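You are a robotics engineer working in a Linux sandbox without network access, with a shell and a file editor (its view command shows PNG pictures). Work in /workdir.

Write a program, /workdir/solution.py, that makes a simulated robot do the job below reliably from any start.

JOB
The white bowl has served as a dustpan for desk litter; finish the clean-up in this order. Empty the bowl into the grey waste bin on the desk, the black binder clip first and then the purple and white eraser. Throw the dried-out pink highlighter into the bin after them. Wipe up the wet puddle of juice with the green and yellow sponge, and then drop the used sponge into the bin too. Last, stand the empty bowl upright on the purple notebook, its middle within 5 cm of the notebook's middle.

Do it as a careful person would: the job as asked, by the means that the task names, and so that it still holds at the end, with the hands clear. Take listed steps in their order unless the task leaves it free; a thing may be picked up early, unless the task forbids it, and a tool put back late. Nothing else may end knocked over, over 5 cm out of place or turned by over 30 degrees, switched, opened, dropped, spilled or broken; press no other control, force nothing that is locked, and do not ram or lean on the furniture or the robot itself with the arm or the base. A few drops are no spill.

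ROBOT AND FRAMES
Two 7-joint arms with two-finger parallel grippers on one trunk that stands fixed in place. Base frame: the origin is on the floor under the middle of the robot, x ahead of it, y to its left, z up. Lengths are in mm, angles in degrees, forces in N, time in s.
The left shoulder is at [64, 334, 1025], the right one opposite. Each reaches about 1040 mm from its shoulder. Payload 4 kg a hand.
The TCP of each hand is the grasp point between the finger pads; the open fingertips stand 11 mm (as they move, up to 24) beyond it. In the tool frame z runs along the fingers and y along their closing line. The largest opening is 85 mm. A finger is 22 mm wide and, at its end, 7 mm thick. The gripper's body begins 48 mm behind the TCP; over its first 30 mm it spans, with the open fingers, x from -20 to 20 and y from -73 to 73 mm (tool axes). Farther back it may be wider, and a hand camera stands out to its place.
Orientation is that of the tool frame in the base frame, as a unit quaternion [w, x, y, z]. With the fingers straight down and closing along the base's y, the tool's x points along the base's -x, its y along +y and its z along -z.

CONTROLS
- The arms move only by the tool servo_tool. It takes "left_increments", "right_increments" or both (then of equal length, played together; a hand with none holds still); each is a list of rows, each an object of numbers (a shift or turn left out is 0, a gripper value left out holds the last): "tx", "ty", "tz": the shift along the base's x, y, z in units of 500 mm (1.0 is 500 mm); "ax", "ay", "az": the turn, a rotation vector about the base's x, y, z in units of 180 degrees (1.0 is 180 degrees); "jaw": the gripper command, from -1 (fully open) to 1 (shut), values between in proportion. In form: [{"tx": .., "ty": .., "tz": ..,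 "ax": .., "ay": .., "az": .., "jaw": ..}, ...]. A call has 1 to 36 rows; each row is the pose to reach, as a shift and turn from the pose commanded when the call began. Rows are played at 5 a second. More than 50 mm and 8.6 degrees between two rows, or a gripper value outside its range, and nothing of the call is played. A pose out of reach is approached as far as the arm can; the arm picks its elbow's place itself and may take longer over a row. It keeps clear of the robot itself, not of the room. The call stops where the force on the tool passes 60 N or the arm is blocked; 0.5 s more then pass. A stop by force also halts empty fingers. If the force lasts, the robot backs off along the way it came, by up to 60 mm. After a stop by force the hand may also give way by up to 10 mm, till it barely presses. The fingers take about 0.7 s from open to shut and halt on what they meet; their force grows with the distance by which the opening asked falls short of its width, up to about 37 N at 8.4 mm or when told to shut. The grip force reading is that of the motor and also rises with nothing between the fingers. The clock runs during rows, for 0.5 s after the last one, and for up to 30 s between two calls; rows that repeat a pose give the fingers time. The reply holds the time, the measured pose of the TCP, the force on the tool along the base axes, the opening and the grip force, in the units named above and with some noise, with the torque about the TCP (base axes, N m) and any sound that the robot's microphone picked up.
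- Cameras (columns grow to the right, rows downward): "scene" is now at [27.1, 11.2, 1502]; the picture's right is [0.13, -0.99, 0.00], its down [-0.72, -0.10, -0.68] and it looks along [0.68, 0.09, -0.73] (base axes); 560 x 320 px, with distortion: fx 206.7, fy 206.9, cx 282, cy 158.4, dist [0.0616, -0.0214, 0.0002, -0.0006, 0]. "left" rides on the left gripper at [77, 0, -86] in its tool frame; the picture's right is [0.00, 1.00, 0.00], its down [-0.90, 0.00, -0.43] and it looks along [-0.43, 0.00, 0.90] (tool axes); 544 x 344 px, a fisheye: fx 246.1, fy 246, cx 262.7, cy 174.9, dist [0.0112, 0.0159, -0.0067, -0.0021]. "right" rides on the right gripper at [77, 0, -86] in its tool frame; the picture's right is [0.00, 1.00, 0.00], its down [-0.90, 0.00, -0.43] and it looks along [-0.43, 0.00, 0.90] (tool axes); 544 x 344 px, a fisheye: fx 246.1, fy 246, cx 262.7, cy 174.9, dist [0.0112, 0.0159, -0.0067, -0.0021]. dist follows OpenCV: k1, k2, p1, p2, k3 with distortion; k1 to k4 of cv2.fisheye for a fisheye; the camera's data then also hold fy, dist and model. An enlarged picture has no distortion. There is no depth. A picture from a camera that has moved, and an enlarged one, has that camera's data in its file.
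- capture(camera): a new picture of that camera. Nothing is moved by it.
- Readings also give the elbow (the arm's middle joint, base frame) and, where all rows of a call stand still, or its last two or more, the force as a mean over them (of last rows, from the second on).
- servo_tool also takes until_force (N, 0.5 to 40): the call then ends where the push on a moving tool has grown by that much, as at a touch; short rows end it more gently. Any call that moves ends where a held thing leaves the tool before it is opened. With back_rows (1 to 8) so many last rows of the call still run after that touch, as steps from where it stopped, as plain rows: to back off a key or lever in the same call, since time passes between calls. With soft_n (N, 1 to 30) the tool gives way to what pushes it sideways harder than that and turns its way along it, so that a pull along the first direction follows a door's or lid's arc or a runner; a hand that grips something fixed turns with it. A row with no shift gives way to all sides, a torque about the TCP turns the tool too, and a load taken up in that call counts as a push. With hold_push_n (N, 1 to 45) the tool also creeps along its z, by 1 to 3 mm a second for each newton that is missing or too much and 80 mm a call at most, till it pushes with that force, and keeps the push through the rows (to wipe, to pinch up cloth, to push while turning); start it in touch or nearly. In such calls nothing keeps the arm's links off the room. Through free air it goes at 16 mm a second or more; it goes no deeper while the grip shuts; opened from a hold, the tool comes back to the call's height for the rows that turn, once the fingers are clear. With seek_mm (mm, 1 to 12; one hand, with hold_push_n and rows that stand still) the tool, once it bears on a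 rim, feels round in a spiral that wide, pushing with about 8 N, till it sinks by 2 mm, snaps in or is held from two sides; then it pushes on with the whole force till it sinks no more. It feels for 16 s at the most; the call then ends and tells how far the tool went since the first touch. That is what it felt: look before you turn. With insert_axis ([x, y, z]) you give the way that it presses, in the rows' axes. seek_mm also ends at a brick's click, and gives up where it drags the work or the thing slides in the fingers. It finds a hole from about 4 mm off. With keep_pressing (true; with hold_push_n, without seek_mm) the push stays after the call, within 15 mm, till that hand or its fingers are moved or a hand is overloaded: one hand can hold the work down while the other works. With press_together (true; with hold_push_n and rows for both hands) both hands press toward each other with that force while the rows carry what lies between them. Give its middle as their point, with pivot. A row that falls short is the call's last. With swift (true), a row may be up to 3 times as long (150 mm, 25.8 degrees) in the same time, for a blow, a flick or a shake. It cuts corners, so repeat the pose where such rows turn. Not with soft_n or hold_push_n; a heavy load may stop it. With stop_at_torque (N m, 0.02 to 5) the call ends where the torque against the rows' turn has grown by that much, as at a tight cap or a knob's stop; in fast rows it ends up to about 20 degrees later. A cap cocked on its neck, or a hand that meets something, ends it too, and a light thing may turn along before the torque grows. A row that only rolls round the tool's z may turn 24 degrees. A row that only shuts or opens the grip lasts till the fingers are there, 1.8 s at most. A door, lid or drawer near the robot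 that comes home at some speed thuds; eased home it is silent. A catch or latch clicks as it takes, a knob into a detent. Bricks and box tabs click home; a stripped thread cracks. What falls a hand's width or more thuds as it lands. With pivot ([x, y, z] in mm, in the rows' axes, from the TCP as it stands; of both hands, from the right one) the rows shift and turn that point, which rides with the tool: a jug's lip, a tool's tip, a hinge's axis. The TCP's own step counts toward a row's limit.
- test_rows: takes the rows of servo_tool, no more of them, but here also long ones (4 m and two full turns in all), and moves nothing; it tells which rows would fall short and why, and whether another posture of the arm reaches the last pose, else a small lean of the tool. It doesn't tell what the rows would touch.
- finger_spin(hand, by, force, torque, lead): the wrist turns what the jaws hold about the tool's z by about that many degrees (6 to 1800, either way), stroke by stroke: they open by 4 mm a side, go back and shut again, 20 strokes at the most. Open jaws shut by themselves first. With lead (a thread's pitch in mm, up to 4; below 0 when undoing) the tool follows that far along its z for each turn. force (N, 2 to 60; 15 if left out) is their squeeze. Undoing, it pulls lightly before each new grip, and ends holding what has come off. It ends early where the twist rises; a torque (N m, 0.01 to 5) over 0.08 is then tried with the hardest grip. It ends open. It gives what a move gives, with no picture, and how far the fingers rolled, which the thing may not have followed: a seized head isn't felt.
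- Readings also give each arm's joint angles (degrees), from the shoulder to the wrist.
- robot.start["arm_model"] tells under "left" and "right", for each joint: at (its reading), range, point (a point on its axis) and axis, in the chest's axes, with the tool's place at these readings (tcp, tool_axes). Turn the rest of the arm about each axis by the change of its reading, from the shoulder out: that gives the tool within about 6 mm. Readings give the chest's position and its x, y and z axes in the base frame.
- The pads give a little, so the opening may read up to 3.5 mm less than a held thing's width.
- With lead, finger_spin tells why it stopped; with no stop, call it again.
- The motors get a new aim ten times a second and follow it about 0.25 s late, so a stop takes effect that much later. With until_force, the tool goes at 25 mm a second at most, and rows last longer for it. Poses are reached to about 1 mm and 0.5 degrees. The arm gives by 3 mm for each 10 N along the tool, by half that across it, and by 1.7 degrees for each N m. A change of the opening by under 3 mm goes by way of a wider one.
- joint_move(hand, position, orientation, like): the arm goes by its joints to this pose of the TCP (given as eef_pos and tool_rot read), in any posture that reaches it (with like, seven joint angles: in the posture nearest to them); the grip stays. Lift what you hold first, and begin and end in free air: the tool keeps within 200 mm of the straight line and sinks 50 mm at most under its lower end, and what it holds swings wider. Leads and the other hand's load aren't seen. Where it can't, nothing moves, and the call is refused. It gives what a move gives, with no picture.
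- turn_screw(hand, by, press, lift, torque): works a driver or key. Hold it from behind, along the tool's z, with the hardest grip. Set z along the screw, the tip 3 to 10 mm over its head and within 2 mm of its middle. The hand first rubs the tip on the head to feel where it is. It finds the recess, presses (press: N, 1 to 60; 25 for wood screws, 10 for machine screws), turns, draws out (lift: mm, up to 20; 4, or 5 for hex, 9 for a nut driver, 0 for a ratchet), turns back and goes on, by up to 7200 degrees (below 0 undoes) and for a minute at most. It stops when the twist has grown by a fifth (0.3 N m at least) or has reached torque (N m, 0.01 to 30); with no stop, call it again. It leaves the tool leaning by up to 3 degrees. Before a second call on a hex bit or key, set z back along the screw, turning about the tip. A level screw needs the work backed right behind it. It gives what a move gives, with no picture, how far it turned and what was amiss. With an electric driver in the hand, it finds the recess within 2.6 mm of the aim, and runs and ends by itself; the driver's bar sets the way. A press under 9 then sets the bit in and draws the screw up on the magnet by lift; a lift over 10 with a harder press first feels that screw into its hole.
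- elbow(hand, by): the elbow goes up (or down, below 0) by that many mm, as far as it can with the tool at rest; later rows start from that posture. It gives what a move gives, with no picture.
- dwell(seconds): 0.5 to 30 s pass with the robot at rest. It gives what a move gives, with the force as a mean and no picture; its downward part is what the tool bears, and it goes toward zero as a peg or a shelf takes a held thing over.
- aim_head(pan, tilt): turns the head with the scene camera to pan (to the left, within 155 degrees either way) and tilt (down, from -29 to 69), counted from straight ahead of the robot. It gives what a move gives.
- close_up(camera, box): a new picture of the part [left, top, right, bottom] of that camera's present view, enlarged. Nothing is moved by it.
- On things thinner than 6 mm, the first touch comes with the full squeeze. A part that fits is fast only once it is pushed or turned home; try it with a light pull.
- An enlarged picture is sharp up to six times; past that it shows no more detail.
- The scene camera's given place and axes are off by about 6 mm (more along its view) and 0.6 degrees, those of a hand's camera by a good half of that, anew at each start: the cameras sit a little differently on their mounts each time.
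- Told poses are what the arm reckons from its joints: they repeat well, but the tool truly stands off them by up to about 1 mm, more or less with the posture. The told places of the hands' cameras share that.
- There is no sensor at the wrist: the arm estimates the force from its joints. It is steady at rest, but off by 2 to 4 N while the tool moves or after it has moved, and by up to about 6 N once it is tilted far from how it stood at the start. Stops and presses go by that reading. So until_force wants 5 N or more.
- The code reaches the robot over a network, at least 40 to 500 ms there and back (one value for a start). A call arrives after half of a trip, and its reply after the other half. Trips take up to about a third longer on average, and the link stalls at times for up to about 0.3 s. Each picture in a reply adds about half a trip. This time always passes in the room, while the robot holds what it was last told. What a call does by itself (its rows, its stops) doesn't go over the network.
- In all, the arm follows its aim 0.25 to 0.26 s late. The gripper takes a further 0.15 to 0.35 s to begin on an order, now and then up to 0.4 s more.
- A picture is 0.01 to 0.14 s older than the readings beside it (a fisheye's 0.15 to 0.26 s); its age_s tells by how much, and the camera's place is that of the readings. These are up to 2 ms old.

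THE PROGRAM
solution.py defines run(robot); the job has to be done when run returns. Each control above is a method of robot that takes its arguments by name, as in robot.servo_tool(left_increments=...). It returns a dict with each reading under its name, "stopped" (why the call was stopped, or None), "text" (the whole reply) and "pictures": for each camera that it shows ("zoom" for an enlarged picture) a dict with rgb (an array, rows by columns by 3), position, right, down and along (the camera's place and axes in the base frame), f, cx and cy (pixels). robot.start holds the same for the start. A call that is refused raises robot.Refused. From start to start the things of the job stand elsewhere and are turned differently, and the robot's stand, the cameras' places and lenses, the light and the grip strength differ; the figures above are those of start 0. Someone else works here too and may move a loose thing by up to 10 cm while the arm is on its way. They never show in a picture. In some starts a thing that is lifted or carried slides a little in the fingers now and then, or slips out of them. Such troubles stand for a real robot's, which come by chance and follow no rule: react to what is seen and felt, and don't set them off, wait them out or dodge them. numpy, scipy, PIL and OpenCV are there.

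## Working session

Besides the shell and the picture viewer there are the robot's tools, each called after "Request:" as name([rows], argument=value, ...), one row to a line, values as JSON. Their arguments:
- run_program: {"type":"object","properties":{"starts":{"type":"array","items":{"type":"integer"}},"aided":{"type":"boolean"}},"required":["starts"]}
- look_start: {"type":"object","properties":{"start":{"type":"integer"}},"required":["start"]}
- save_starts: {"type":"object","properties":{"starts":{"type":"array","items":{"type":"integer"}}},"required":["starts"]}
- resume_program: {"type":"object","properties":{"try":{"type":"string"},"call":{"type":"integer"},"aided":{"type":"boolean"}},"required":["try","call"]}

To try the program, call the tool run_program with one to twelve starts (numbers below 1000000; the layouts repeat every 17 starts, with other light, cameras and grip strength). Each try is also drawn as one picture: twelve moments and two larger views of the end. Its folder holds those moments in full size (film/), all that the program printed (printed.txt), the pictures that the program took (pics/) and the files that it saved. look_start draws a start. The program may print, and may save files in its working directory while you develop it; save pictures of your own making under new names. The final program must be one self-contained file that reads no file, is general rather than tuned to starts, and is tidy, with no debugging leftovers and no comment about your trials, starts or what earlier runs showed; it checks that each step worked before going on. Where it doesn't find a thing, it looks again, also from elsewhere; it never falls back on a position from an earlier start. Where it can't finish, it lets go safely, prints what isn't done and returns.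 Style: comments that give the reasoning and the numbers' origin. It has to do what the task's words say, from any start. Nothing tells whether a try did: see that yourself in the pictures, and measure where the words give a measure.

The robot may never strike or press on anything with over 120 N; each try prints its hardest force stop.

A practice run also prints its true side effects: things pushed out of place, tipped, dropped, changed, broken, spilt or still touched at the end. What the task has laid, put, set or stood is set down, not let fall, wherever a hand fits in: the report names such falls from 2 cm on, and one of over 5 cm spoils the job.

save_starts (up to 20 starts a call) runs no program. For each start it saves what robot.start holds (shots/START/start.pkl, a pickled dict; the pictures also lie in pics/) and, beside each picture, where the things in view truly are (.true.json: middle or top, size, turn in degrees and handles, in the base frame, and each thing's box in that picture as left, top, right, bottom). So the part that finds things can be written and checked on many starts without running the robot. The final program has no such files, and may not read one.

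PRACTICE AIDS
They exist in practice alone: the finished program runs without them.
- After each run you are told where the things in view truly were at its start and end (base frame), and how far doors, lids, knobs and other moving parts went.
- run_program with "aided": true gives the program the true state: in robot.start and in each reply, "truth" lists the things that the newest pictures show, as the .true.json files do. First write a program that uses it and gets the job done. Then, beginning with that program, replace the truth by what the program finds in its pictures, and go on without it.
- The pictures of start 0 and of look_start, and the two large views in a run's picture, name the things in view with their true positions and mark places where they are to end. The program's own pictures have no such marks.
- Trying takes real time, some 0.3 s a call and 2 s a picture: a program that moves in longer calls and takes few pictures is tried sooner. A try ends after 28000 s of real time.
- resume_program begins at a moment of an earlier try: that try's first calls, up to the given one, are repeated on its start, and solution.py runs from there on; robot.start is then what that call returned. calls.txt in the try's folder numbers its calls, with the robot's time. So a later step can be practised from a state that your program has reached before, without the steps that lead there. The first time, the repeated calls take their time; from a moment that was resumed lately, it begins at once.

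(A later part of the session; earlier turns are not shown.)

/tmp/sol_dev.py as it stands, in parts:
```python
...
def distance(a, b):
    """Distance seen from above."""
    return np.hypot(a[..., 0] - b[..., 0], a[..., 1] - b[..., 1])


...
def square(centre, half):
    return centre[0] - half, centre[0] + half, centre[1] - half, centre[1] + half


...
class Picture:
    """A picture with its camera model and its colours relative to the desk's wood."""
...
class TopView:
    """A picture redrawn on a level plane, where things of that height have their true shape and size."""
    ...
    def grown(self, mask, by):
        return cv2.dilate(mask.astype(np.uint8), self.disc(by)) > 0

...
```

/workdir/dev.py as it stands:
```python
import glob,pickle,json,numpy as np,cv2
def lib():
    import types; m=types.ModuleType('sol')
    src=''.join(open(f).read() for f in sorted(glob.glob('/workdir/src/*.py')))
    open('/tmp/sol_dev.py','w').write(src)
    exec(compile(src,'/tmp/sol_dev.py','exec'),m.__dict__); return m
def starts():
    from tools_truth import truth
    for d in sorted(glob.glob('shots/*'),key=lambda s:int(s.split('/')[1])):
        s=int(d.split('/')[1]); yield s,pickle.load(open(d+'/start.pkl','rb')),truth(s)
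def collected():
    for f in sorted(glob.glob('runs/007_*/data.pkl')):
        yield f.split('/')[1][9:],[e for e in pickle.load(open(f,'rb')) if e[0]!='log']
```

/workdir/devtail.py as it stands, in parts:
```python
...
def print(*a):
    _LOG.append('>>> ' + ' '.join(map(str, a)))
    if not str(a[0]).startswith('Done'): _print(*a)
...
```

Request:
run_program(starts=[365,374,375,376,377,378,379,380,381,382,383,384])

```text
start 365: the program ran to its end; ended at 77 s after 36 calls; force stops 0; side effects: sponge was laid on the spill, not wiped over it; picture: runs/036_start365/film.png
truly, at the start (base frame, mm): binder clip middle [464.0, -175.0, 766.0], turned 177.0 degrees; waste bin middle [480.0, 91.0, 885.0], turned 82.0 degrees; eraser middle [459.0, -187.0, 770.0], turned 176.0 degrees; highlighter middle [623.0, -183.0, 758.0], turned -73.0 degrees; sponge middle [453.0, -423.0, 766.0]; cereal bowl middle [459.0, -175.0, 784.0], turned 88.0 degrees; notebook middle [600.0, 489.0, 756.0], turned -112.0 degrees
truly, at the end (base frame, mm): binder clip middle [508.0, 69.0, 770.0], turned 102.0 degrees; waste bin middle [480.0, 91.0, 885.0], turned 82.0 degrees; eraser middle [460.0, -177.0, 764.0], turned -160.0 degrees; highlighter middle [623.0, -183.0, 758.0], turned -73.0 degrees; sponge middle [453.0, -423.0, 766.0]; cereal bowl middle [459.0, -175.0, 784.0], turned 87.0 degrees; notebook middle [600.0, 489.0, 756.0], turned -112.0 degrees
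truly, parts that move: tape rewind key slides from 0 (shut) to 2 (open) mm: -0 at the start, -0 to -0 on the way, -0 at the end; tape stop key slides from 0 (shut) to 2 (open) mm: -0 at the start, -0 to -0 on the way, -0 at the end; speed switch slides from 0 (shut) to 30 (open) mm: 0 at the start, 0 to 0 on the way, 0 at the end; tape play key slides from 0 (shut) to 2 (open) mm: -0 at the start, -0 to -0 on the way, -0 at the end; tape record key slides from 0 (shut) to 2 (open) mm: -0 at the start, -0 to -0 on the way, -0 at the end; tape recorder lid turns from 0 (shut) to 100 (open) degrees: -0 at the start, -0 to -0 on the way, -0 at the end; record player start key slides from 0 (shut) to 2 (open) mm: -0 at the start, -0 to -0 on the way, -0 at the end; platter turns from 0 (shut) to 360 (open) degrees: -0 at the start, -0 to -0 on the way, -0 at the end
steps done 2 clock 76.0 cpu 6

start 374: the program ran to its end; ended at 72 s after 36 calls; force stops 0; side effects: sponge was laid on the spill, not wiped over it; picture: runs/036_start374/film.png
truly, at the start (base frame, mm): binder clip middle [495.0, -123.0, 766.0], turned -102.0 degrees; waste bin middle [525.0, 100.0, 885.0], turned -90.0 degrees; eraser middle [506.0, -130.0, 770.0], turned -103.0 degrees; highlighter middle [640.0, -130.0, 758.0], turned -90.0 degrees; sponge middle [476.0, -508.0, 766.0]; cereal bowl middle [494.0, -128.0, 784.0], turned 168.0 degrees; notebook middle [550.0, 412.0, 756.0], turned 160.0 degrees
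truly, at the end (base frame, mm): binder clip middle [589.0, 139.0, 770.0], turned 168.0 degrees; waste bin middle [525.0, 100.0, 885.0], turned -90.0 degrees; eraser middle [497.0, -129.0, 764.0], turned -119.0 degrees; highlighter middle [640.0, -130.0, 758.0], turned -90.0 degrees; sponge middle [476.0, -508.0, 766.0]; cereal bowl middle [494.0, -128.0, 784.0], turned 168.0 degrees; notebook middle [550.0, 412.0, 756.0], turned 160.0 degrees
truly, parts that move: tape stop key slides from 0 (shut) to 2 (open) mm: -0 at the start, -0 to -0 on the way, -0 at the end; tape recorder lid turns from 0 (shut) to 100 (open) degrees: -0 at the start, -0 to -0 on the way, -0 at the end; tape rewind key slides from 0 (shut) to 2 (open) mm: -0 at the start, -0 to -0 on the way, -0 at the end; tape play key slides from 0 (shut) to 2 (open) mm: -0 at the start, -0 to -0 on the way, -0 at the end; speed switch slides from 0 (shut) to 30 (open) mm: 0 at the start, 0 to 0 on the way, 0 at the end; tape record key slides from 0 (shut) to 2 (open) mm: -0 at the start, -0 to -0 on the way, -0 at the end; platter turns from 0 (shut) to 360 (open) degrees: -0 at the start, -0 to -0 on the way, -0 at the end; top desk drawers desk drawer slides from 0 (shut) to 385 (open) mm: 0 at the start, 0 to 0 on the way, 0 at the end
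steps done 2 clock 71.5 cpu 7

start 375: the program ran to its end; ended at 78 s after 36 calls; force stops 0; side effects: sponge was laid on the spill, not wiped over it; picture: runs/036_start375/film.png
truly, at the start (base frame, mm): binder clip middle [500.0, -358.0, 766.0], turned -174.0 degrees; waste bin middle [524.0, 52.0, 885.0], turned 91.0 degrees; eraser middle [496.0, -371.0, 770.0], turned -175.0 degrees; highlighter middle [690.0, -130.0, 758.0], turned -90.0 degrees; sponge middle [686.0, -500.0, 766.0]; cereal bowl middle [495.0, -359.0, 784.0], turned 96.0 degrees; notebook middle [542.0, 472.0, 756.0], turned -31.0 degrees
truly, at the end (base frame, mm): binder clip middle [561.0, 56.0, 762.0], turned -113.0 degrees; waste bin middle [524.0, 52.0, 885.0], turned 91.0 degrees; eraser middle [495.0, -363.0, 764.0], turned -177.0 degrees; highlighter middle [690.0, -130.0, 758.0], turned -90.0 degrees; sponge middle [686.0, -500.0, 766.0]; cereal bowl middle [495.0, -359.0, 784.0], turned 96.0 degrees; notebook middle [542.0, 472.0, 756.0], turned -31.0 degrees
truly, parts that move: record player start key slides from 0 (shut) to 2 (open) mm: -0 at the start, -0 to -0 on the way, -0 at the end; record player volume knob turns from -140 (shut) to 140 (open) degrees: -140 at the start, -140 to -140 on the way, -140 at the end; speed switch slides from 0 (shut) to 30 (open) mm: 0 at the start, 0 to 0 on the way, 0 at the end; platter turns from 0 (shut) to 360 (open) degrees: -0 at the start, -0 to -0 on the way, -0 at the end; tonearm turns from 14 (shut) to -2 (open) degrees: 13.9 at the start, 13.9 to 13.9 on the way, 13.9 at the end; tape recorder lid turns from 0 (shut) to 100 (open) degrees: -0 at the start, -0 to -0 on the way, -0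 at the end; top desk drawers desk drawer slides from 0 (shut) to 385 (open) mm: 0 at the start, 0 to 0 on the way, 0 at the end
steps done 2 clock 77.0 cpu 6

start 376: the program ran to its end; ended at 72 s after 36 calls; force stops 0; side effects: sponge was laid on the spill, not wiped over it; picture: runs/036_start376/film.png
truly, at the start (base frame, mm): binder clip middle [462.0, -244.0, 766.0], turned 90.0 degrees; waste bin middle [525.0, 50.0, 885.0], turned -90.0 degrees; eraser middle [450.0, -239.0, 770.0], turned 89.0 degrees; highlighter middle [606.0, -138.0, 758.0], turned 34.0 degrees; sponge middle [608.0, -564.0, 766.0]; cereal bowl middle [462.0, -239.0, 784.0], turned 0.0 degrees; notebook middle [517.0, 408.0, 756.0], turned -128.0 degrees
truly, at the end (base frame, mm): binder clip middle [526.0, -15.0, 762.0], turned -168.0 degrees; waste bin middle [525.0, 50.0, 885.0], turned -90.0 degrees; eraser middle [463.0, -237.0, 764.0], turned 171.0 degrees; highlighter middle [606.0, -138.0, 758.0], turned 34.0 degrees; sponge middle [608.0, -564.0, 766.0]; cereal bowl middle [462.0, -239.0, 784.0], turned 0.0 degrees; notebook middle [517.0, 408.0, 756.0], turned -128.0 degrees; tape recorder lid middle [787.0, 30.0, 807.0], turned to -0.0 degrees (shut 0.0, open 100.0)
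truly, parts that move: tape stop key slides from 0 (shut) to 2 (open) mm: -0 at the start, -0 to -0 on the way, -0 at the end; speed switch slides from 0 (shut) to 30 (open) mm: 0 at the start, 0 to 0 on the way, 0 at the end; tape play key slides from 0 (shut) to 2 (open) mm: -0 at the start, -0 to -0 on the way, -0 at the end; tape record key slides from 0 (shut) to 2 (open) mm: -0 at the start, -0 to -0 on the way, -0 at the end; tape rewind key slides from 0 (shut) to 2 (open) mm: -0 at the start, -0 to -0 on the way, -0 at the end; record player start key slides from 0 (shut) to 2 (open) mm: -0 at the start, -0 to -0 on the way, -0 at the end; platter turns from 0 (shut) to 360 (open) degrees: -0 at the start, -0 to -0 on the way, -0 at the end; tape recorder lid turns from 0 (shut) to 100 (open) degrees: -0 at the start, -0 to -0 on the way, -0 at the end
steps done 2 clock 71.3 cpu 6

start 377: the program ran to its end; ended at 67 s after 35 calls; force stops 0; side effects: sponge was laid on the spill, not wiped over it; picture: runs/036_start377/film.png
truly, at the start (base frame, mm): binder clip middle [423.0, -138.0, 766.0], turned -179.0 degrees; waste bin middle [422.0, 141.0, 885.0], turned 4.0 degrees; eraser middle [418.0, -151.0, 770.0], turned 180.0 degrees; highlighter middle [590.0, -80.0, 758.0], turned -90.0 degrees; sponge middle [435.0, -387.0, 766.0]; cereal bowl middle [418.0, -139.0, 784.0], turned 91.0 degrees; notebook middle [461.0, 463.0, 756.0], turned 162.0 degrees
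truly, at the end (base frame, mm): binder clip middle [475.0, 185.0, 779.0], turned 168.0 degrees; waste bin middle [422.0, 141.0, 885.0], turned 4.0 degrees; eraser middle [420.0, -140.0, 764.0], turned -146.0 degrees; highlighter middle [590.0, -80.0, 758.0], turned -90.0 degrees; sponge middle [435.0, -387.0, 766.0]; cereal bowl middle [418.0, -139.0, 784.0], turned 91.0 degrees; notebook middle [461.0, 463.0, 756.0], turned 162.0 degrees
truly, parts that move: tape stop key slides from 0 (shut) to 2 (open) mm: -0 at the start, -0 to -0 on the way, -0 at the end; speed switch slides from 0 (shut) to 30 (open) mm: 0 at the start, 0 to 0 on the way, 0 at the end; tape rewind key slides from 0 (shut) to 2 (open) mm: -0 at the start, -0 to -0 on the way, -0 at the end; tape play key slides from 0 (shut) to 2 (open) mm: -0 at the start, -0 to -0 on the way, -0 at the end; record player start key slides from 0 (shut) to 2 (open) mm: -0 at the start, -0 to -0 on the way, -0 at the end; tape record key slides from 0 (shut) to 2 (open) mm: -0 at the start, -0 to -0 on the way, -0 at the end; platter turns from 0 (shut) to 360 (open) degrees: -0 at the start, -0 to -0 on the way, -0 at the end; tape recorder lid turns from 0 (shut) to 100 (open) degrees: -0 at the start, -0 to -0 on the way, -0 at the end
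steps done 2 clock 66.2 cpu 6

start 378: the program ran to its end; ended at 81 s after 37 calls; force stops 0; side effects: sponge was laid on the spill, not wiped over it; picture: runs/036_start378/film.png
truly, at the start (base frame, mm): binder clip middle [570.0, -121.0, 766.0], turned 0.0 degrees; waste bin middle [575.0, 150.0, 885.0], turned -90.0 degrees; eraser middle [575.0, -108.0, 770.0], turned -1.0 degrees; highlighter middle [649.0, -17.0, 758.0], turned -174.0 degrees; sponge middle [534.0, -275.0, 766.0]; cereal bowl middle [575.0, -120.0, 784.0], turned -90.0 degrees; notebook middle [525.0, 410.0, 756.0], turned -58.0 degrees
truly, at the end (base frame, mm): binder clip middle [601.0, 134.0, 762.0], turned -137.0 degrees; waste bin middle [575.0, 150.0, 885.0], turned -90.0 degrees; eraser middle [577.0, -120.0, 764.0], turned -170.0 degrees; highlighter middle [649.0, -17.0, 758.0], turned -174.0 degrees; sponge middle [534.0, -275.0, 766.0]; cereal bowl middle [575.0, -120.0, 784.0], turned -90.0 degrees; notebook middle [525.0, 410.0, 756.0], turned -58.0 degrees
truly, parts that move: platter turns from 0 (shut) to 360 (open) degrees: -0 at the start, -0 to -0 on the way, -0 at the end; tape stop key slides from 0 (shut) to 2 (open) mm: -0 at the start, -0 to -0 on the way, -0 at the end; tape rewind key slides from 0 (shut) to 2 (open) mm: -0 at the start, -0 to -0 on the way, -0 at the end; tape play key slides from 0 (shut) to 2 (open) mm: -0 at the start, -0 to -0 on the way, -0 at the end; tape record key slides from 0 (shut) to 2 (open) mm: -0 at the start, -0 to -0 on the way, -0 at the end; speed switch slides from 0 (shut) to 30 (open) mm: 0 at the start, 0 to 0 on the way, 0 at the end; tape recorder lid turns from 0 (shut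) to 100 (open) degrees: -0 at the start, -0 to -0 on the way, -0 at the end; record player start key slides from 0 (shut) to 2 (open) mm: -0 at the start, -0 to -0 on the way, -0 at the end
steps done 2 clock 80.0 cpu 6

start 379: the program ran to its end; ended at 75 s after 38 calls; force stops 0; side effects: sponge was laid on the spill, not wiped over it; picture: runs/036_start379/film.png
truly, at the start (base frame, mm): binder clip middle [459.0, -143.0, 766.0], turned -9.0 degrees; waste bin middle [520.0, 89.0, 885.0], turned -4.0 degrees; eraser middle [466.0, -131.0, 770.0], turned -10.0 degrees; highlighter middle [640.0, -130.0, 758.0], turned -90.0 degrees; sponge middle [435.0, -429.0, 766.0]; cereal bowl middle [464.0, -143.0, 784.0], turned -99.0 degrees; notebook middle [483.0, 407.0, 756.0], turned 92.0 degrees
truly, at the end (base frame, mm): binder clip middle [493.0, 60.0, 762.0], turned 111.0 degrees; waste bin middle [520.0, 89.0, 885.0], turned -4.0 degrees; eraser middle [465.0, -143.0, 764.0], turned 144.0 degrees; highlighter middle [640.0, -130.0, 758.0], turned -90.0 degrees; sponge middle [435.0, -429.0, 766.0]; cereal bowl middle [464.0, -143.0, 784.0], turned -99.0 degrees; notebook middle [483.0, 407.0, 756.0], turned 92.0 degrees
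truly, parts that move: tape stop key slides from 0 (shut) to 2 (open) mm: -0 at the start, -0 to -0 on the way, -0 at the end; tape rewind key slides from 0 (shut) to 2 (open) mm: -0 at the start, -0 to -0 on the way, -0 at the end; speed switch slides from 0 (shut) to 30 (open) mm: 0 at the start, 0 to 0 on the way, 0 at the end; tape play key slides from 0 (shut) to 2 (open) mm: -0 at the start, -0 to -0 on the way, -0 at the end; tape record key slides from 0 (shut) to 2 (open) mm: -0 at the start, -0 to -0 on the way, -0 at the end; tape recorder lid turns from 0 (shut) to 100 (open) degrees: -0 at the start, -0 to -0 on the way, -0 at the end; platter turns from 0 (shut) to 360 (open) degrees: -0 at the start, -0 to -0 on the way, -0 at the end; record player start key slides from 0 (shut) to 2 (open) mm: -0 at the start, -0 to -0 on the way, -0 at the end
steps done 2 clock 74.2 cpu 6

start 380: the program ran to its end; ended at 82 s after 38 calls; force stops 0; side effects: sponge was laid on the spill, not wiped over it; picture: runs/036_start380/film.png
truly, at the start (base frame, mm): binder clip middle [596.0, -149.0, 766.0], turned 26.0 degrees; waste bin middle [537.0, 136.0, 885.0], turned 78.0 degrees; eraser middle [595.0, -136.0, 770.0], turned 25.0 degrees; highlighter middle [454.0, -185.0, 758.0], turned -91.0 degrees; sponge middle [485.0, -526.0, 766.0]; cereal bowl middle [600.0, -146.0, 784.0], turned -64.0 degrees; notebook middle [581.0, 415.0, 756.0], turned -163.0 degrees
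truly, at the end (base frame, mm): binder clip middle [556.0, 171.0, 762.0], turned -44.0 degrees; waste bin middle [537.0, 136.0, 885.0], turned 78.0 degrees; eraser middle [602.0, -148.0, 764.0], turned -142.0 degrees; highlighter middle [454.0, -185.0, 758.0], turned -91.0 degrees; sponge middle [485.0, -526.0, 766.0]; cereal bowl middle [600.0, -146.0, 784.0], turned -64.0 degrees; notebook middle [581.0, 415.0, 756.0], turned -163.0 degrees
truly, parts that move: tape stop key slides from 0 (shut) to 2 (open) mm: -0 at the start, -0 to -0 on the way, -0 at the end; tape recorder lid turns from 0 (shut) to 100 (open) degrees: -0 at the start, -0 to -0 on the way, -0 at the end; platter turns from 0 (shut) to 360 (open) degrees: -0 at the start, -0 to -0 on the way, -0 at the end; tape rewind key slides from 0 (shut) to 2 (open) mm: -0 at the start, -0 to -0 on the way, -0 at the end; speed switch slides from 0 (shut) to 30 (open) mm: 0 at the start, 0 to 0 on the way, 0 at the end; tape play key slides from 0 (shut) to 2 (open) mm: -0 at the start, -0 to -0 on the way, -0 at the end; tape record key slides from 0 (shut) to 2 (open) mm: -0 at the start, -0 to -0 on the way, -0 at the end; record player start key slides from 0 (shut) to 2 (open) mm: -0 at the start, -0 to -0 on the way, -0 at the end
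steps done 2 clock 81.2 cpu 6

start 381: the program ran to its end; ended at 78 s after 37 calls; force stops 0; side effects: sponge was laid on the spill, not wiped over it; picture: runs/036_start381/film.png
truly, at the start (base frame, mm): binder clip middle [506.0, -141.0, 766.0], turned 59.0 degrees; waste bin middle [525.0, 100.0, 885.0], turned -90.0 degrees; eraser middle [498.0, -130.0, 770.0], turned 58.0 degrees; highlighter middle [640.0, -130.0, 758.0], turned -90.0 degrees; sponge middle [611.0, -496.0, 766.0]; cereal bowl middle [508.0, -136.0, 784.0], turned -31.0 degrees; notebook middle [564.0, 368.0, 756.0], turned 5.0 degrees
truly, at the end (base frame, mm): binder clip middle [526.0, 78.0, 762.0], turned 176.0 degrees; waste bin middle [525.0, 100.0, 885.0], turned -90.0 degrees; eraser middle [509.0, -139.0, 764.0], turned -159.0 degrees; highlighter middle [640.0, -130.0, 758.0], turned -90.0 degrees; sponge middle [611.0, -496.0, 766.0]; cereal bowl middle [508.0, -136.0, 784.0], turned -31.0 degrees; notebook middle [564.0, 368.0, 756.0], turned 5.0 degrees; tape recorder lid middle [787.0, 80.0, 807.0], turned to -0.0 degrees (shut 0.0, open 100.0)
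truly, parts that move: tape rewind key slides from 0 (shut) to 2 (open) mm: -0 at the start, -0 to -0 on the way, -0 at the end; tape play key slides from 0 (shut) to 2 (open) mm: -0 at the start, -0 to -0 on the way, -0 at the end; tape recorder lid turns from 0 (shut) to 100 (open) degrees: -0 at the start, -0 to -0 on the way, -0 at the end; tape stop key slides from 0 (shut) to 2 (open) mm: -0 at the start, -0 to -0 on the way, -0 at the end; speed switch slides from 0 (shut) to 30 (open) mm: 0 at the start, 0 to 0 on the way, 0 at the end; tape record key slides from 0 (shut) to 2 (open) mm: -0 at the start, -0 to -0 on the way, -0 at the end; platter turns from 0 (shut) to 360 (open) degrees: -0 at the start, -0 to -0 on the way, -0 at the end; record player start key slides from 0 (shut) to 2 (open) mm: -0 at the start, -0 to -0 on the way, -0 at the end
steps done 2 clock 77.4 cpu 7

start 382: the program ran to its end; ended at 70 s after 36 calls; force stops 0; side effects: sponge was laid on the spill, not wiped over it; picture: runs/036_start382/film.png
truly, at the start (base frame, mm): binder clip middle [464.0, -175.0, 766.0], turned 177.0 degrees; waste bin middle [480.0, 91.0, 885.0], turned 82.0 degrees; eraser middle [459.0, -187.0, 770.0], turned 176.0 degrees; highlighter middle [623.0, -183.0, 758.0], turned -73.0 degrees; sponge middle [453.0, -423.0, 766.0]; cereal bowl middle [459.0, -175.0, 784.0], turned 87.0 degrees; notebook middle [600.0, 489.0, 756.0], turned -112.0 degrees
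truly, at the end (base frame, mm): binder clip middle [500.0, 33.0, 762.0], turned 140.0 degrees; waste bin middle [480.0, 91.0, 885.0], turned 82.0 degrees; eraser middle [459.0, -178.0, 764.0], turned -175.0 degrees; highlighter middle [623.0, -183.0, 758.0], turned -73.0 degrees; sponge middle [453.0, -423.0, 766.0]; cereal bowl middle [459.0, -175.0, 784.0], turned 87.0 degrees; notebook middle [600.0, 489.0, 756.0], turned -112.0 degrees; tape stop key middle [705.0, 32.0, 793.0], slid to -0.0 (shut 0.0, open 2.0); tape rewind key middle [705.0, 64.0, 793.0], slid to -0.0 (shut 0.0, open 2.0); tape play key middle [705.0, 96.0, 793.0], slid to -0.0 (shut 0.0, open 2.0); tape record key middle [705.0, 128.0, 793.0], slid to -0.0 (shut 0.0, open 2.0)
truly, parts that move: tape stop key slides from 0 (shut) to 2 (open) mm: -0 at the start, -0 to -0 on the way, -0 at the end; speed switch slides from 0 (shut) to 30 (open) mm: 0 at the start, 0 to 0 on the way, 0 at the end; tape rewind key slides from 0 (shut) to 2 (open) mm: -0 at the start, -0 to -0 on the way, -0 at the end; tape play key slides from 0 (shut) to 2 (open) mm: -0 at the start, -0 to -0 on the way, -0 at the end; tape record key slides from 0 (shut) to 2 (open) mm: -0 at the start, -0 to -0 on the way, -0 at the end; record player start key slides from 0 (shut) to 2 (open) mm: -0 at the start, -0 to -0 on the way, -0 at the end; platter turns from 0 (shut) to 360 (open) degrees: -0 at the start, -0 to -0 on the way, -0 at the end; tape recorder lid turns from 0 (shut) to 100 (open) degrees: -0 at the start, -0 to -0 on the way, -0 at the end
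steps done 2 clock 70.0 cpu 6

start 383: the program ran to its end; ended at 71 s after 37 calls; force stops 0; side effects: sponge was laid on the spill, not wiped over it; picture: runs/036_start383/film.png
truly, at the start (base frame, mm): binder clip middle [530.0, -70.0, 766.0], turned 83.0 degrees; waste bin middle [496.0, 183.0, 885.0], turned -80.0 degrees; eraser middle [518.0, -64.0, 770.0], turned 82.0 degrees; highlighter middle [640.0, -80.0, 758.0], turned -90.0 degrees; sponge middle [442.0, -219.0, 766.0]; cereal bowl middle [530.0, -65.0, 784.0], turned -7.0 degrees; notebook middle [470.0, 455.0, 756.0], turned 4.0 degrees
truly, at the end (base frame, mm): binder clip middle [486.0, 118.0, 762.0], turned 119.0 degrees; waste bin middle [496.0, 183.0, 885.0], turned -80.0 degrees; eraser middle [530.0, -64.0, 764.0], turned -158.0 degrees; highlighter middle [640.0, -80.0, 758.0], turned -90.0 degrees; sponge middle [442.0, -219.0, 766.0]; cereal bowl middle [530.0, -65.0, 784.0], turned -7.0 degrees; notebook middle [470.0, 455.0, 756.0], turned 4.0 degrees; tape stop key middle [705.0, 82.0, 793.0], slid to -0.0 (shut 0.0, open 2.0)
truly, parts that move: tape record key slides from 0 (shut) to 2 (open) mm: -0 at the start, -0 to -0 on the way, -0 at the end; tape recorder lid turns from 0 (shut) to 100 (open) degrees: -0 at the start, -0 to -0 on the way, -0 at the end; tape stop key slides from 0 (shut) to 2 (open) mm: -0 at the start, -0 to -0 on the way, -0 at the end; tape rewind key slides from 0 (shut) to 2 (open) mm: -0 at the start, -0 to -0 on the way, -0 at the end; tape play key slides from 0 (shut) to 2 (open) mm: -0 at the start, -0 to -0 on the way, -0 at the end; speed switch slides from 0 (shut) to 30 (open) mm: 0 at the start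, 0 to 0 on the way, 0 at the end; platter turns from 0 (shut) to 360 (open) degrees: -0 at the start, -0 to -0 on the way, -0 at the end; top desk drawers desk drawer slides from 0 (shut) to 385 (open) mm: 0 at the start, 0 to 0 on the way, 0 at the end
steps done 2 clock 70.4 cpu 7

start 384: the program ran to its end; ended at 69 s after 37 calls; force stops 0; side effects: sponge was laid on the spill, not wiped over it; picture: runs/036_start384/film.png
truly, at the start (base frame, mm): binder clip middle [543.0, -155.0, 766.0], turned -81.0 degrees; waste bin middle [525.0, 126.0, 885.0], turned -95.0 degrees; eraser middle [556.0, -158.0, 770.0], turned -82.0 degrees; highlighter middle [690.0, -130.0, 758.0], turned -90.0 degrees; sponge middle [528.0, -465.0, 766.0]; cereal bowl middle [544.0, -160.0, 784.0], turned -171.0 degrees; notebook middle [574.0, 396.0, 756.0], turned 73.0 degrees
truly, at the end (base frame, mm): binder clip middle [550.0, 174.0, 756.0], turned 52.0 degrees; waste bin middle [525.0, 126.0, 885.0], turned -95.0 degrees; eraser middle [545.0, -161.0, 764.0], turned -101.0 degrees; highlighter middle [690.0, -130.0, 758.0], turned -90.0 degrees; sponge middle [528.0, -465.0, 766.0]; cereal bowl middle [544.0, -160.0, 784.0], turned -171.0 degrees; notebook middle [574.0, 396.0, 756.0], turned 73.0 degrees
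truly, parts that move: tape stop key slides from 0 (shut) to 2 (open) mm: -0 at the start, -0 to -0 on the way, -0 at the end; tape rewind key slides from 0 (shut) to 2 (open) mm: -0 at the start, -0 to -0 on the way, -0 at the end; tape play key slides from 0 (shut) to 2 (open) mm: -0 at the start, -0 to -0 on the way, -0 at the end; speed switch slides from 0 (shut) to 30 (open) mm: 0 at the start, 0 to 0 on the way, 0 at the end; tape record key slides from 0 (shut) to 2 (open) mm: -0 at the start, -0 to -0 on the way, -0 at the end; tape recorder lid turns from 0 (shut) to 100 (open) degrees: -0 at the start, -0 to -0 on the way, -0 at the end; platter turns from 0 (shut) to 360 (open) degrees: -0 at the start, -0 to -0 on the way, -0 at the end; record player start key slides from 0 (shut) to 2 (open) mm: -0 at the start, -0 to -0 on the way, -0 at the end
steps done 2 clock 68.3 cpu 7
```

```bash
cd /workdir; cat > t31.py <<'EOF'
import glob,pickle,cv2,numpy as np
ims=[]
for d in sorted(glob.glob('runs/036_*')):
    P=[p for p in pickle.load(open(d+'/pics.pkl','rb')) if p[1]=='zoom']
    for p in (P[0],P[-1]):
        im=cv2.resize(p[3]['rgb'][:,:,::-1],(230,230),interpolation=cv2.INTER_AREA).copy()
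        cv2.putText(im,d[-3:]+' %d'%len(P),(3,14),0,.45,(0,255,255)); ims.append(im)
cv2.imwrite('view/a.png',np.vstack([np.hstack(ims[i:i+6]) for i in range(0,len(ims),6)]))
EOF
python3 t31.py
```

```text
(no output)
```

View /workdir/view/a.png

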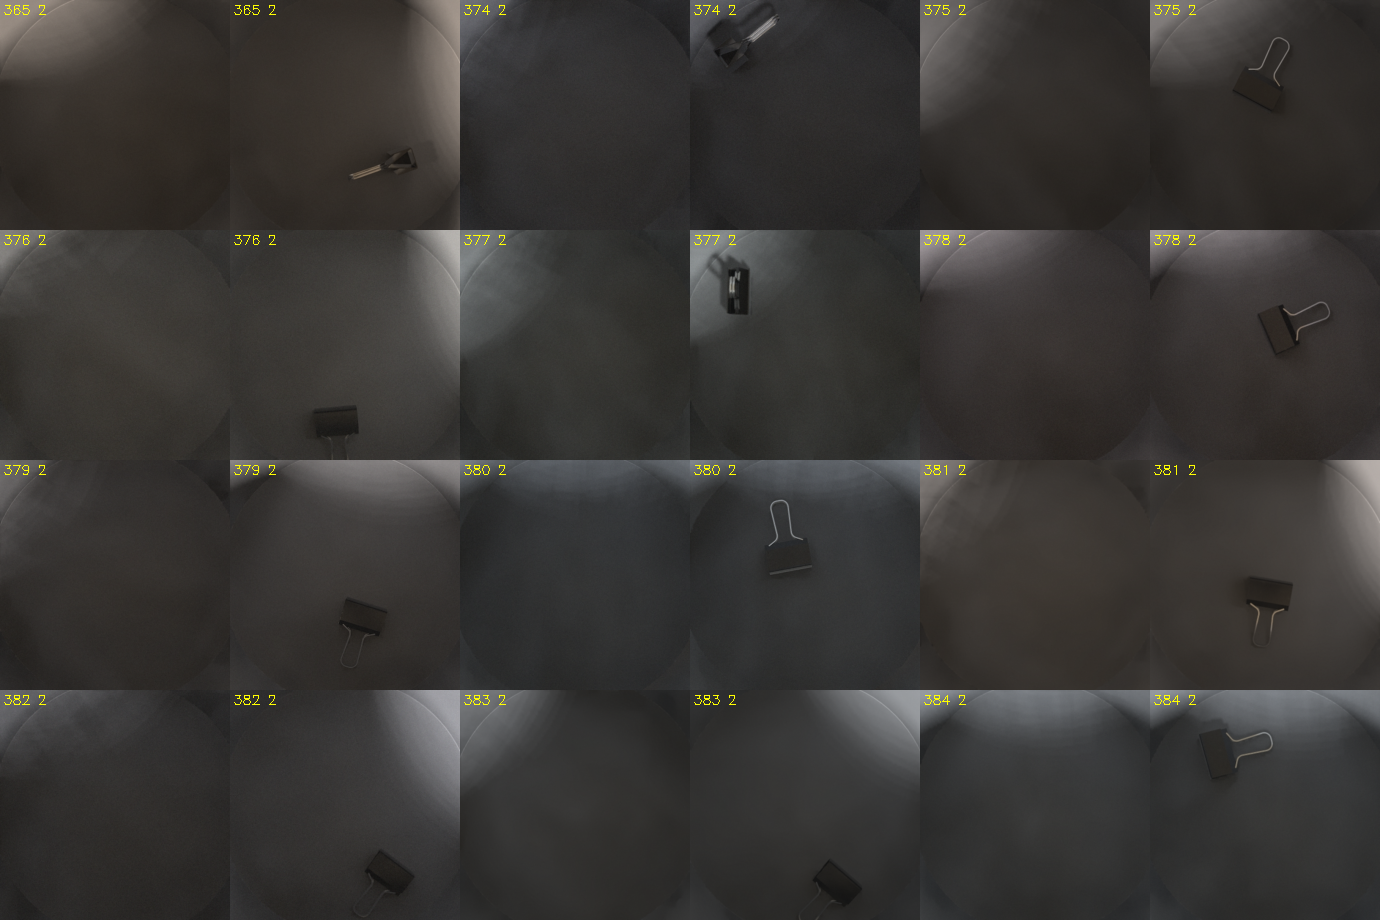

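```bash
cd /workdir; cat > t32.py <<'EOF'
import glob,pickle,cv2,numpy as np
from dev import lib
m=lib()
for d in sorted(glob.glob('runs/036_*')):
    P=[p for p in pickle.load(open(d+'/pics.pkl','rb')) if p[1]=='zoom']
    out=[]
    for p in (P[0],P[-1]):
        g=np.log(p[3]['rgb'].mean(axis=2).astype(np.float32)+4)
        dog=abs(cv2.GaussianBlur(g,(0,0),2)-cv2.GaussianBlur(g,(0,0),6))
        s=np.sort(dog.ravel())[::-1]
        out.append('%s max %.3f p300 %.3f p1000 %.3f med %.4f n>.05 %4d n>.04 %4d'%(g.shape,s[0],s[300],s[1000],np.median(s),(dog>0.05).sum(),(dog>0.04).sum()))
    print(d[-3:],' | '.join(out))
EOF
python3 t32.py
```

```text
365 (544, 544) max 0.081 p300 0.047 p1000 0.038 med 0.0039 n>.05  178 n>.04  740 | (544, 544) max 0.373 p300 0.247 p1000 0.194 med 0.0039 n>.05 6004 n>.04 7336
374 (544, 544) max 0.110 p300 0.068 p1000 0.052 med 0.0065 n>.05 1121 n>.04 2202 | (544, 544) max 0.461 p300 0.244 p1000 0.191 med 0.0077 n>.05 10186 n>.04 12706
375 (544, 544) max 0.128 p300 0.049 p1000 0.038 med 0.0031 n>.05  253 n>.04  813 | (544, 544) max 0.436 p300 0.322 p1000 0.192 med 0.0035 n>.05 6399 n>.04 8120
376 (544, 544) max 0.101 p300 0.052 p1000 0.041 med 0.0059 n>.05  363 n>.04 1065 | (544, 544) max 0.286 p300 0.162 p1000 0.111 med 0.0056 n>.05 4591 n>.04 6157
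377 (544, 544) max 0.083 p300 0.054 p1000 0.042 med 0.0057 n>.05  455 n>.04 1214 | (544, 544) max 0.652 p300 0.379 p1000 0.275 med 0.0062 n>.05 9945 n>.04 11975
378 (544, 544) max 0.194 p300 0.057 p1000 0.044 med 0.0052 n>.05  602 n>.04 1450 | (544, 544) max 0.569 p300 0.328 p1000 0.249 med 0.0057 n>.05 9296 n>.04 11357
379 (544, 544) max 0.101 p300 0.065 p1000 0.048 med 0.0053 n>.05  856 n>.04 1774 | (544, 544) max 0.337 p300 0.205 p1000 0.146 med 0.0051 n>.05 5491 n>.04 7489
380 (544, 544) max 0.081 p300 0.046 p1000 0.035 med 0.0050 n>.05  208 n>.04  604 | (544, 544) max 0.423 p300 0.324 p1000 0.228 med 0.0052 n>.05 7099 n>.04 8601
381 (544, 544) max 0.120 p300 0.052 p1000 0.041 med 0.0025 n>.05  367 n>.04 1053 | (544, 544) max 0.543 p300 0.294 p1000 0.183 med 0.0024 n>.05 6391 n>.04 7748
382 (544, 544) max 0.094 p300 0.058 p1000 0.048 med 0.0068 n>.05  831 n>.04 1968 | (544, 544) max 0.321 p300 0.177 p1000 0.124 med 0.0059 n>.05 4913 n>.04 6531
383 (544, 544) max 0.073 p300 0.048 p1000 0.035 med 0.0025 n>.05  246 n>.04  666 | (544, 544) max 0.314 p300 0.175 p1000 0.116 med 0.0025 n>.05 4534 n>.04 5809
384 (544, 544) max 0.119 p300 0.057 p1000 0.044 med 0.0032 n>.05  609 n>.04 1353 | (544, 544) max 0.390 p300 0.243 p1000 0.144 med 0.0035 n>.05 6165 n>.04 8109
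```

```bash
cd /workdir; cat > t32.py <<'EOF'
import glob,pickle,cv2,numpy as np
from dev import lib
m=lib()
for d in sorted(glob.glob('runs/036_*')):
    P=[p for p in pickle.load(open(d+'/pics.pkl','rb')) if p[1]=='zoom']
    out=[]
    for p in (P[0],P[-1]):
        z=p[3]; b=p[4]['bin']
        pic=m.Picture({**z,'fy':z['f'],'dist':np.zeros(5)},p[4]['err'])
        v=m.TopView(pic,m.square(b,100),m.DESK_Z+12,0.5)
        dog=abs(cv2.GaussianBlur(v.light,(0,0),1)-cv2.GaussianBlur(v.light,(0,0),4))
        ok=(m.distance(v.points,b)<80)&~v.grown(~v.seen,6)
        s=np.sort(dog[ok])[::-1]
        out.append('%.2f max %.3f p100 %.3f p300 %.3f med %.4f a>.08 %4d a>.1 %4d'%(ok.sum()*.25/(np.pi*6400),s[0],s[100],s[300],np.median(s),(s>0.08).sum()/4,(s>0.1).sum()/4))
    print(d[-3:],' | '.join(out))
EOF
python3 t32.py
```

```text
365 0.99 max 0.036 p100 0.024 p300 0.020 med 0.0042 a>.08    0 a>.1    0 | 0.99 max 0.408 p100 0.285 p300 0.236 med 0.0042 a>.08  468 a>.1  391
374 0.99 max 0.054 p100 0.035 p300 0.031 med 0.0068 a>.08    0 a>.1    0 | 0.99 max 0.426 p100 0.266 p300 0.217 med 0.0081 a>.08  455 a>.1  381
375 0.99 max 0.040 p100 0.024 p300 0.020 med 0.0033 a>.08    0 a>.1    0 | 0.99 max 0.492 p100 0.389 p300 0.270 med 0.0037 a>.08  406 a>.1  321
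376 0.99 max 0.044 p100 0.030 p300 0.027 med 0.0062 a>.08    0 a>.1    0 | 0.99 max 0.328 p100 0.187 p300 0.138 med 0.0061 a>.08  244 a>.1  159
377 0.99 max 0.043 p100 0.030 p300 0.027 med 0.0060 a>.08    0 a>.1    0 | 0.99 max 0.726 p100 0.440 p300 0.343 med 0.0066 a>.08  557 a>.1  494
378 0.99 max 0.039 p100 0.028 p300 0.025 med 0.0057 a>.08    0 a>.1    0 | 0.99 max 0.668 p100 0.388 p300 0.313 med 0.0063 a>.08  574 a>.1  453
379 0.99 max 0.038 p100 0.028 p300 0.025 med 0.0054 a>.08    0 a>.1    0 | 0.99 max 0.400 p100 0.243 p300 0.182 med 0.0054 a>.08  313 a>.1  225
380 0.99 max 0.035 p100 0.028 p300 0.025 med 0.0053 a>.08    0 a>.1    0 | 0.99 max 0.508 p100 0.384 p300 0.285 med 0.0055 a>.08  502 a>.1  381
381 0.99 max 0.034 p100 0.022 p300 0.018 med 0.0024 a>.08    0 a>.1    0 | 0.99 max 0.625 p100 0.354 p300 0.247 med 0.0025 a>.08  428 a>.1  295
382 0.99 max 0.051 p100 0.037 p300 0.033 med 0.0073 a>.08    0 a>.1    0 | 0.99 max 0.360 p100 0.211 p300 0.155 med 0.0066 a>.08  281 a>.1  185
383 0.99 max 0.034 p100 0.022 p300 0.019 med 0.0025 a>.08    0 a>.1    0 | 0.99 max 0.359 p100 0.206 p300 0.145 med 0.0026 a>.08  262 a>.1  168
384 0.99 max 0.028 p100 0.019 p300 0.017 med 0.0033 a>.08    0 a>.1    0 | 0.99 max 0.428 p100 0.284 p300 0.199 med 0.0037 a>.08  340 a>.1  236
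```

```bash
cd /workdir; cat runs/03[0-4]_*/log.txt | grep 'in_bin:' | sort | uniq -c; cat runs/02[0-9]_*/log.txt | grep 'in_bin:' | sort | uniq -c
```

```text
      6       in_bin: binder clip False
     19       in_bin: binder clip True
     23       in_bin: eraser True
     23       in_bin: highlighter True
     23       in_bin: sponge True
      3       in_bin: binder clip False
      9       in_bin: binder clip True
     12       in_bin: eraser True
     12       in_bin: highlighter True
     12       in_bin: sponge True
```

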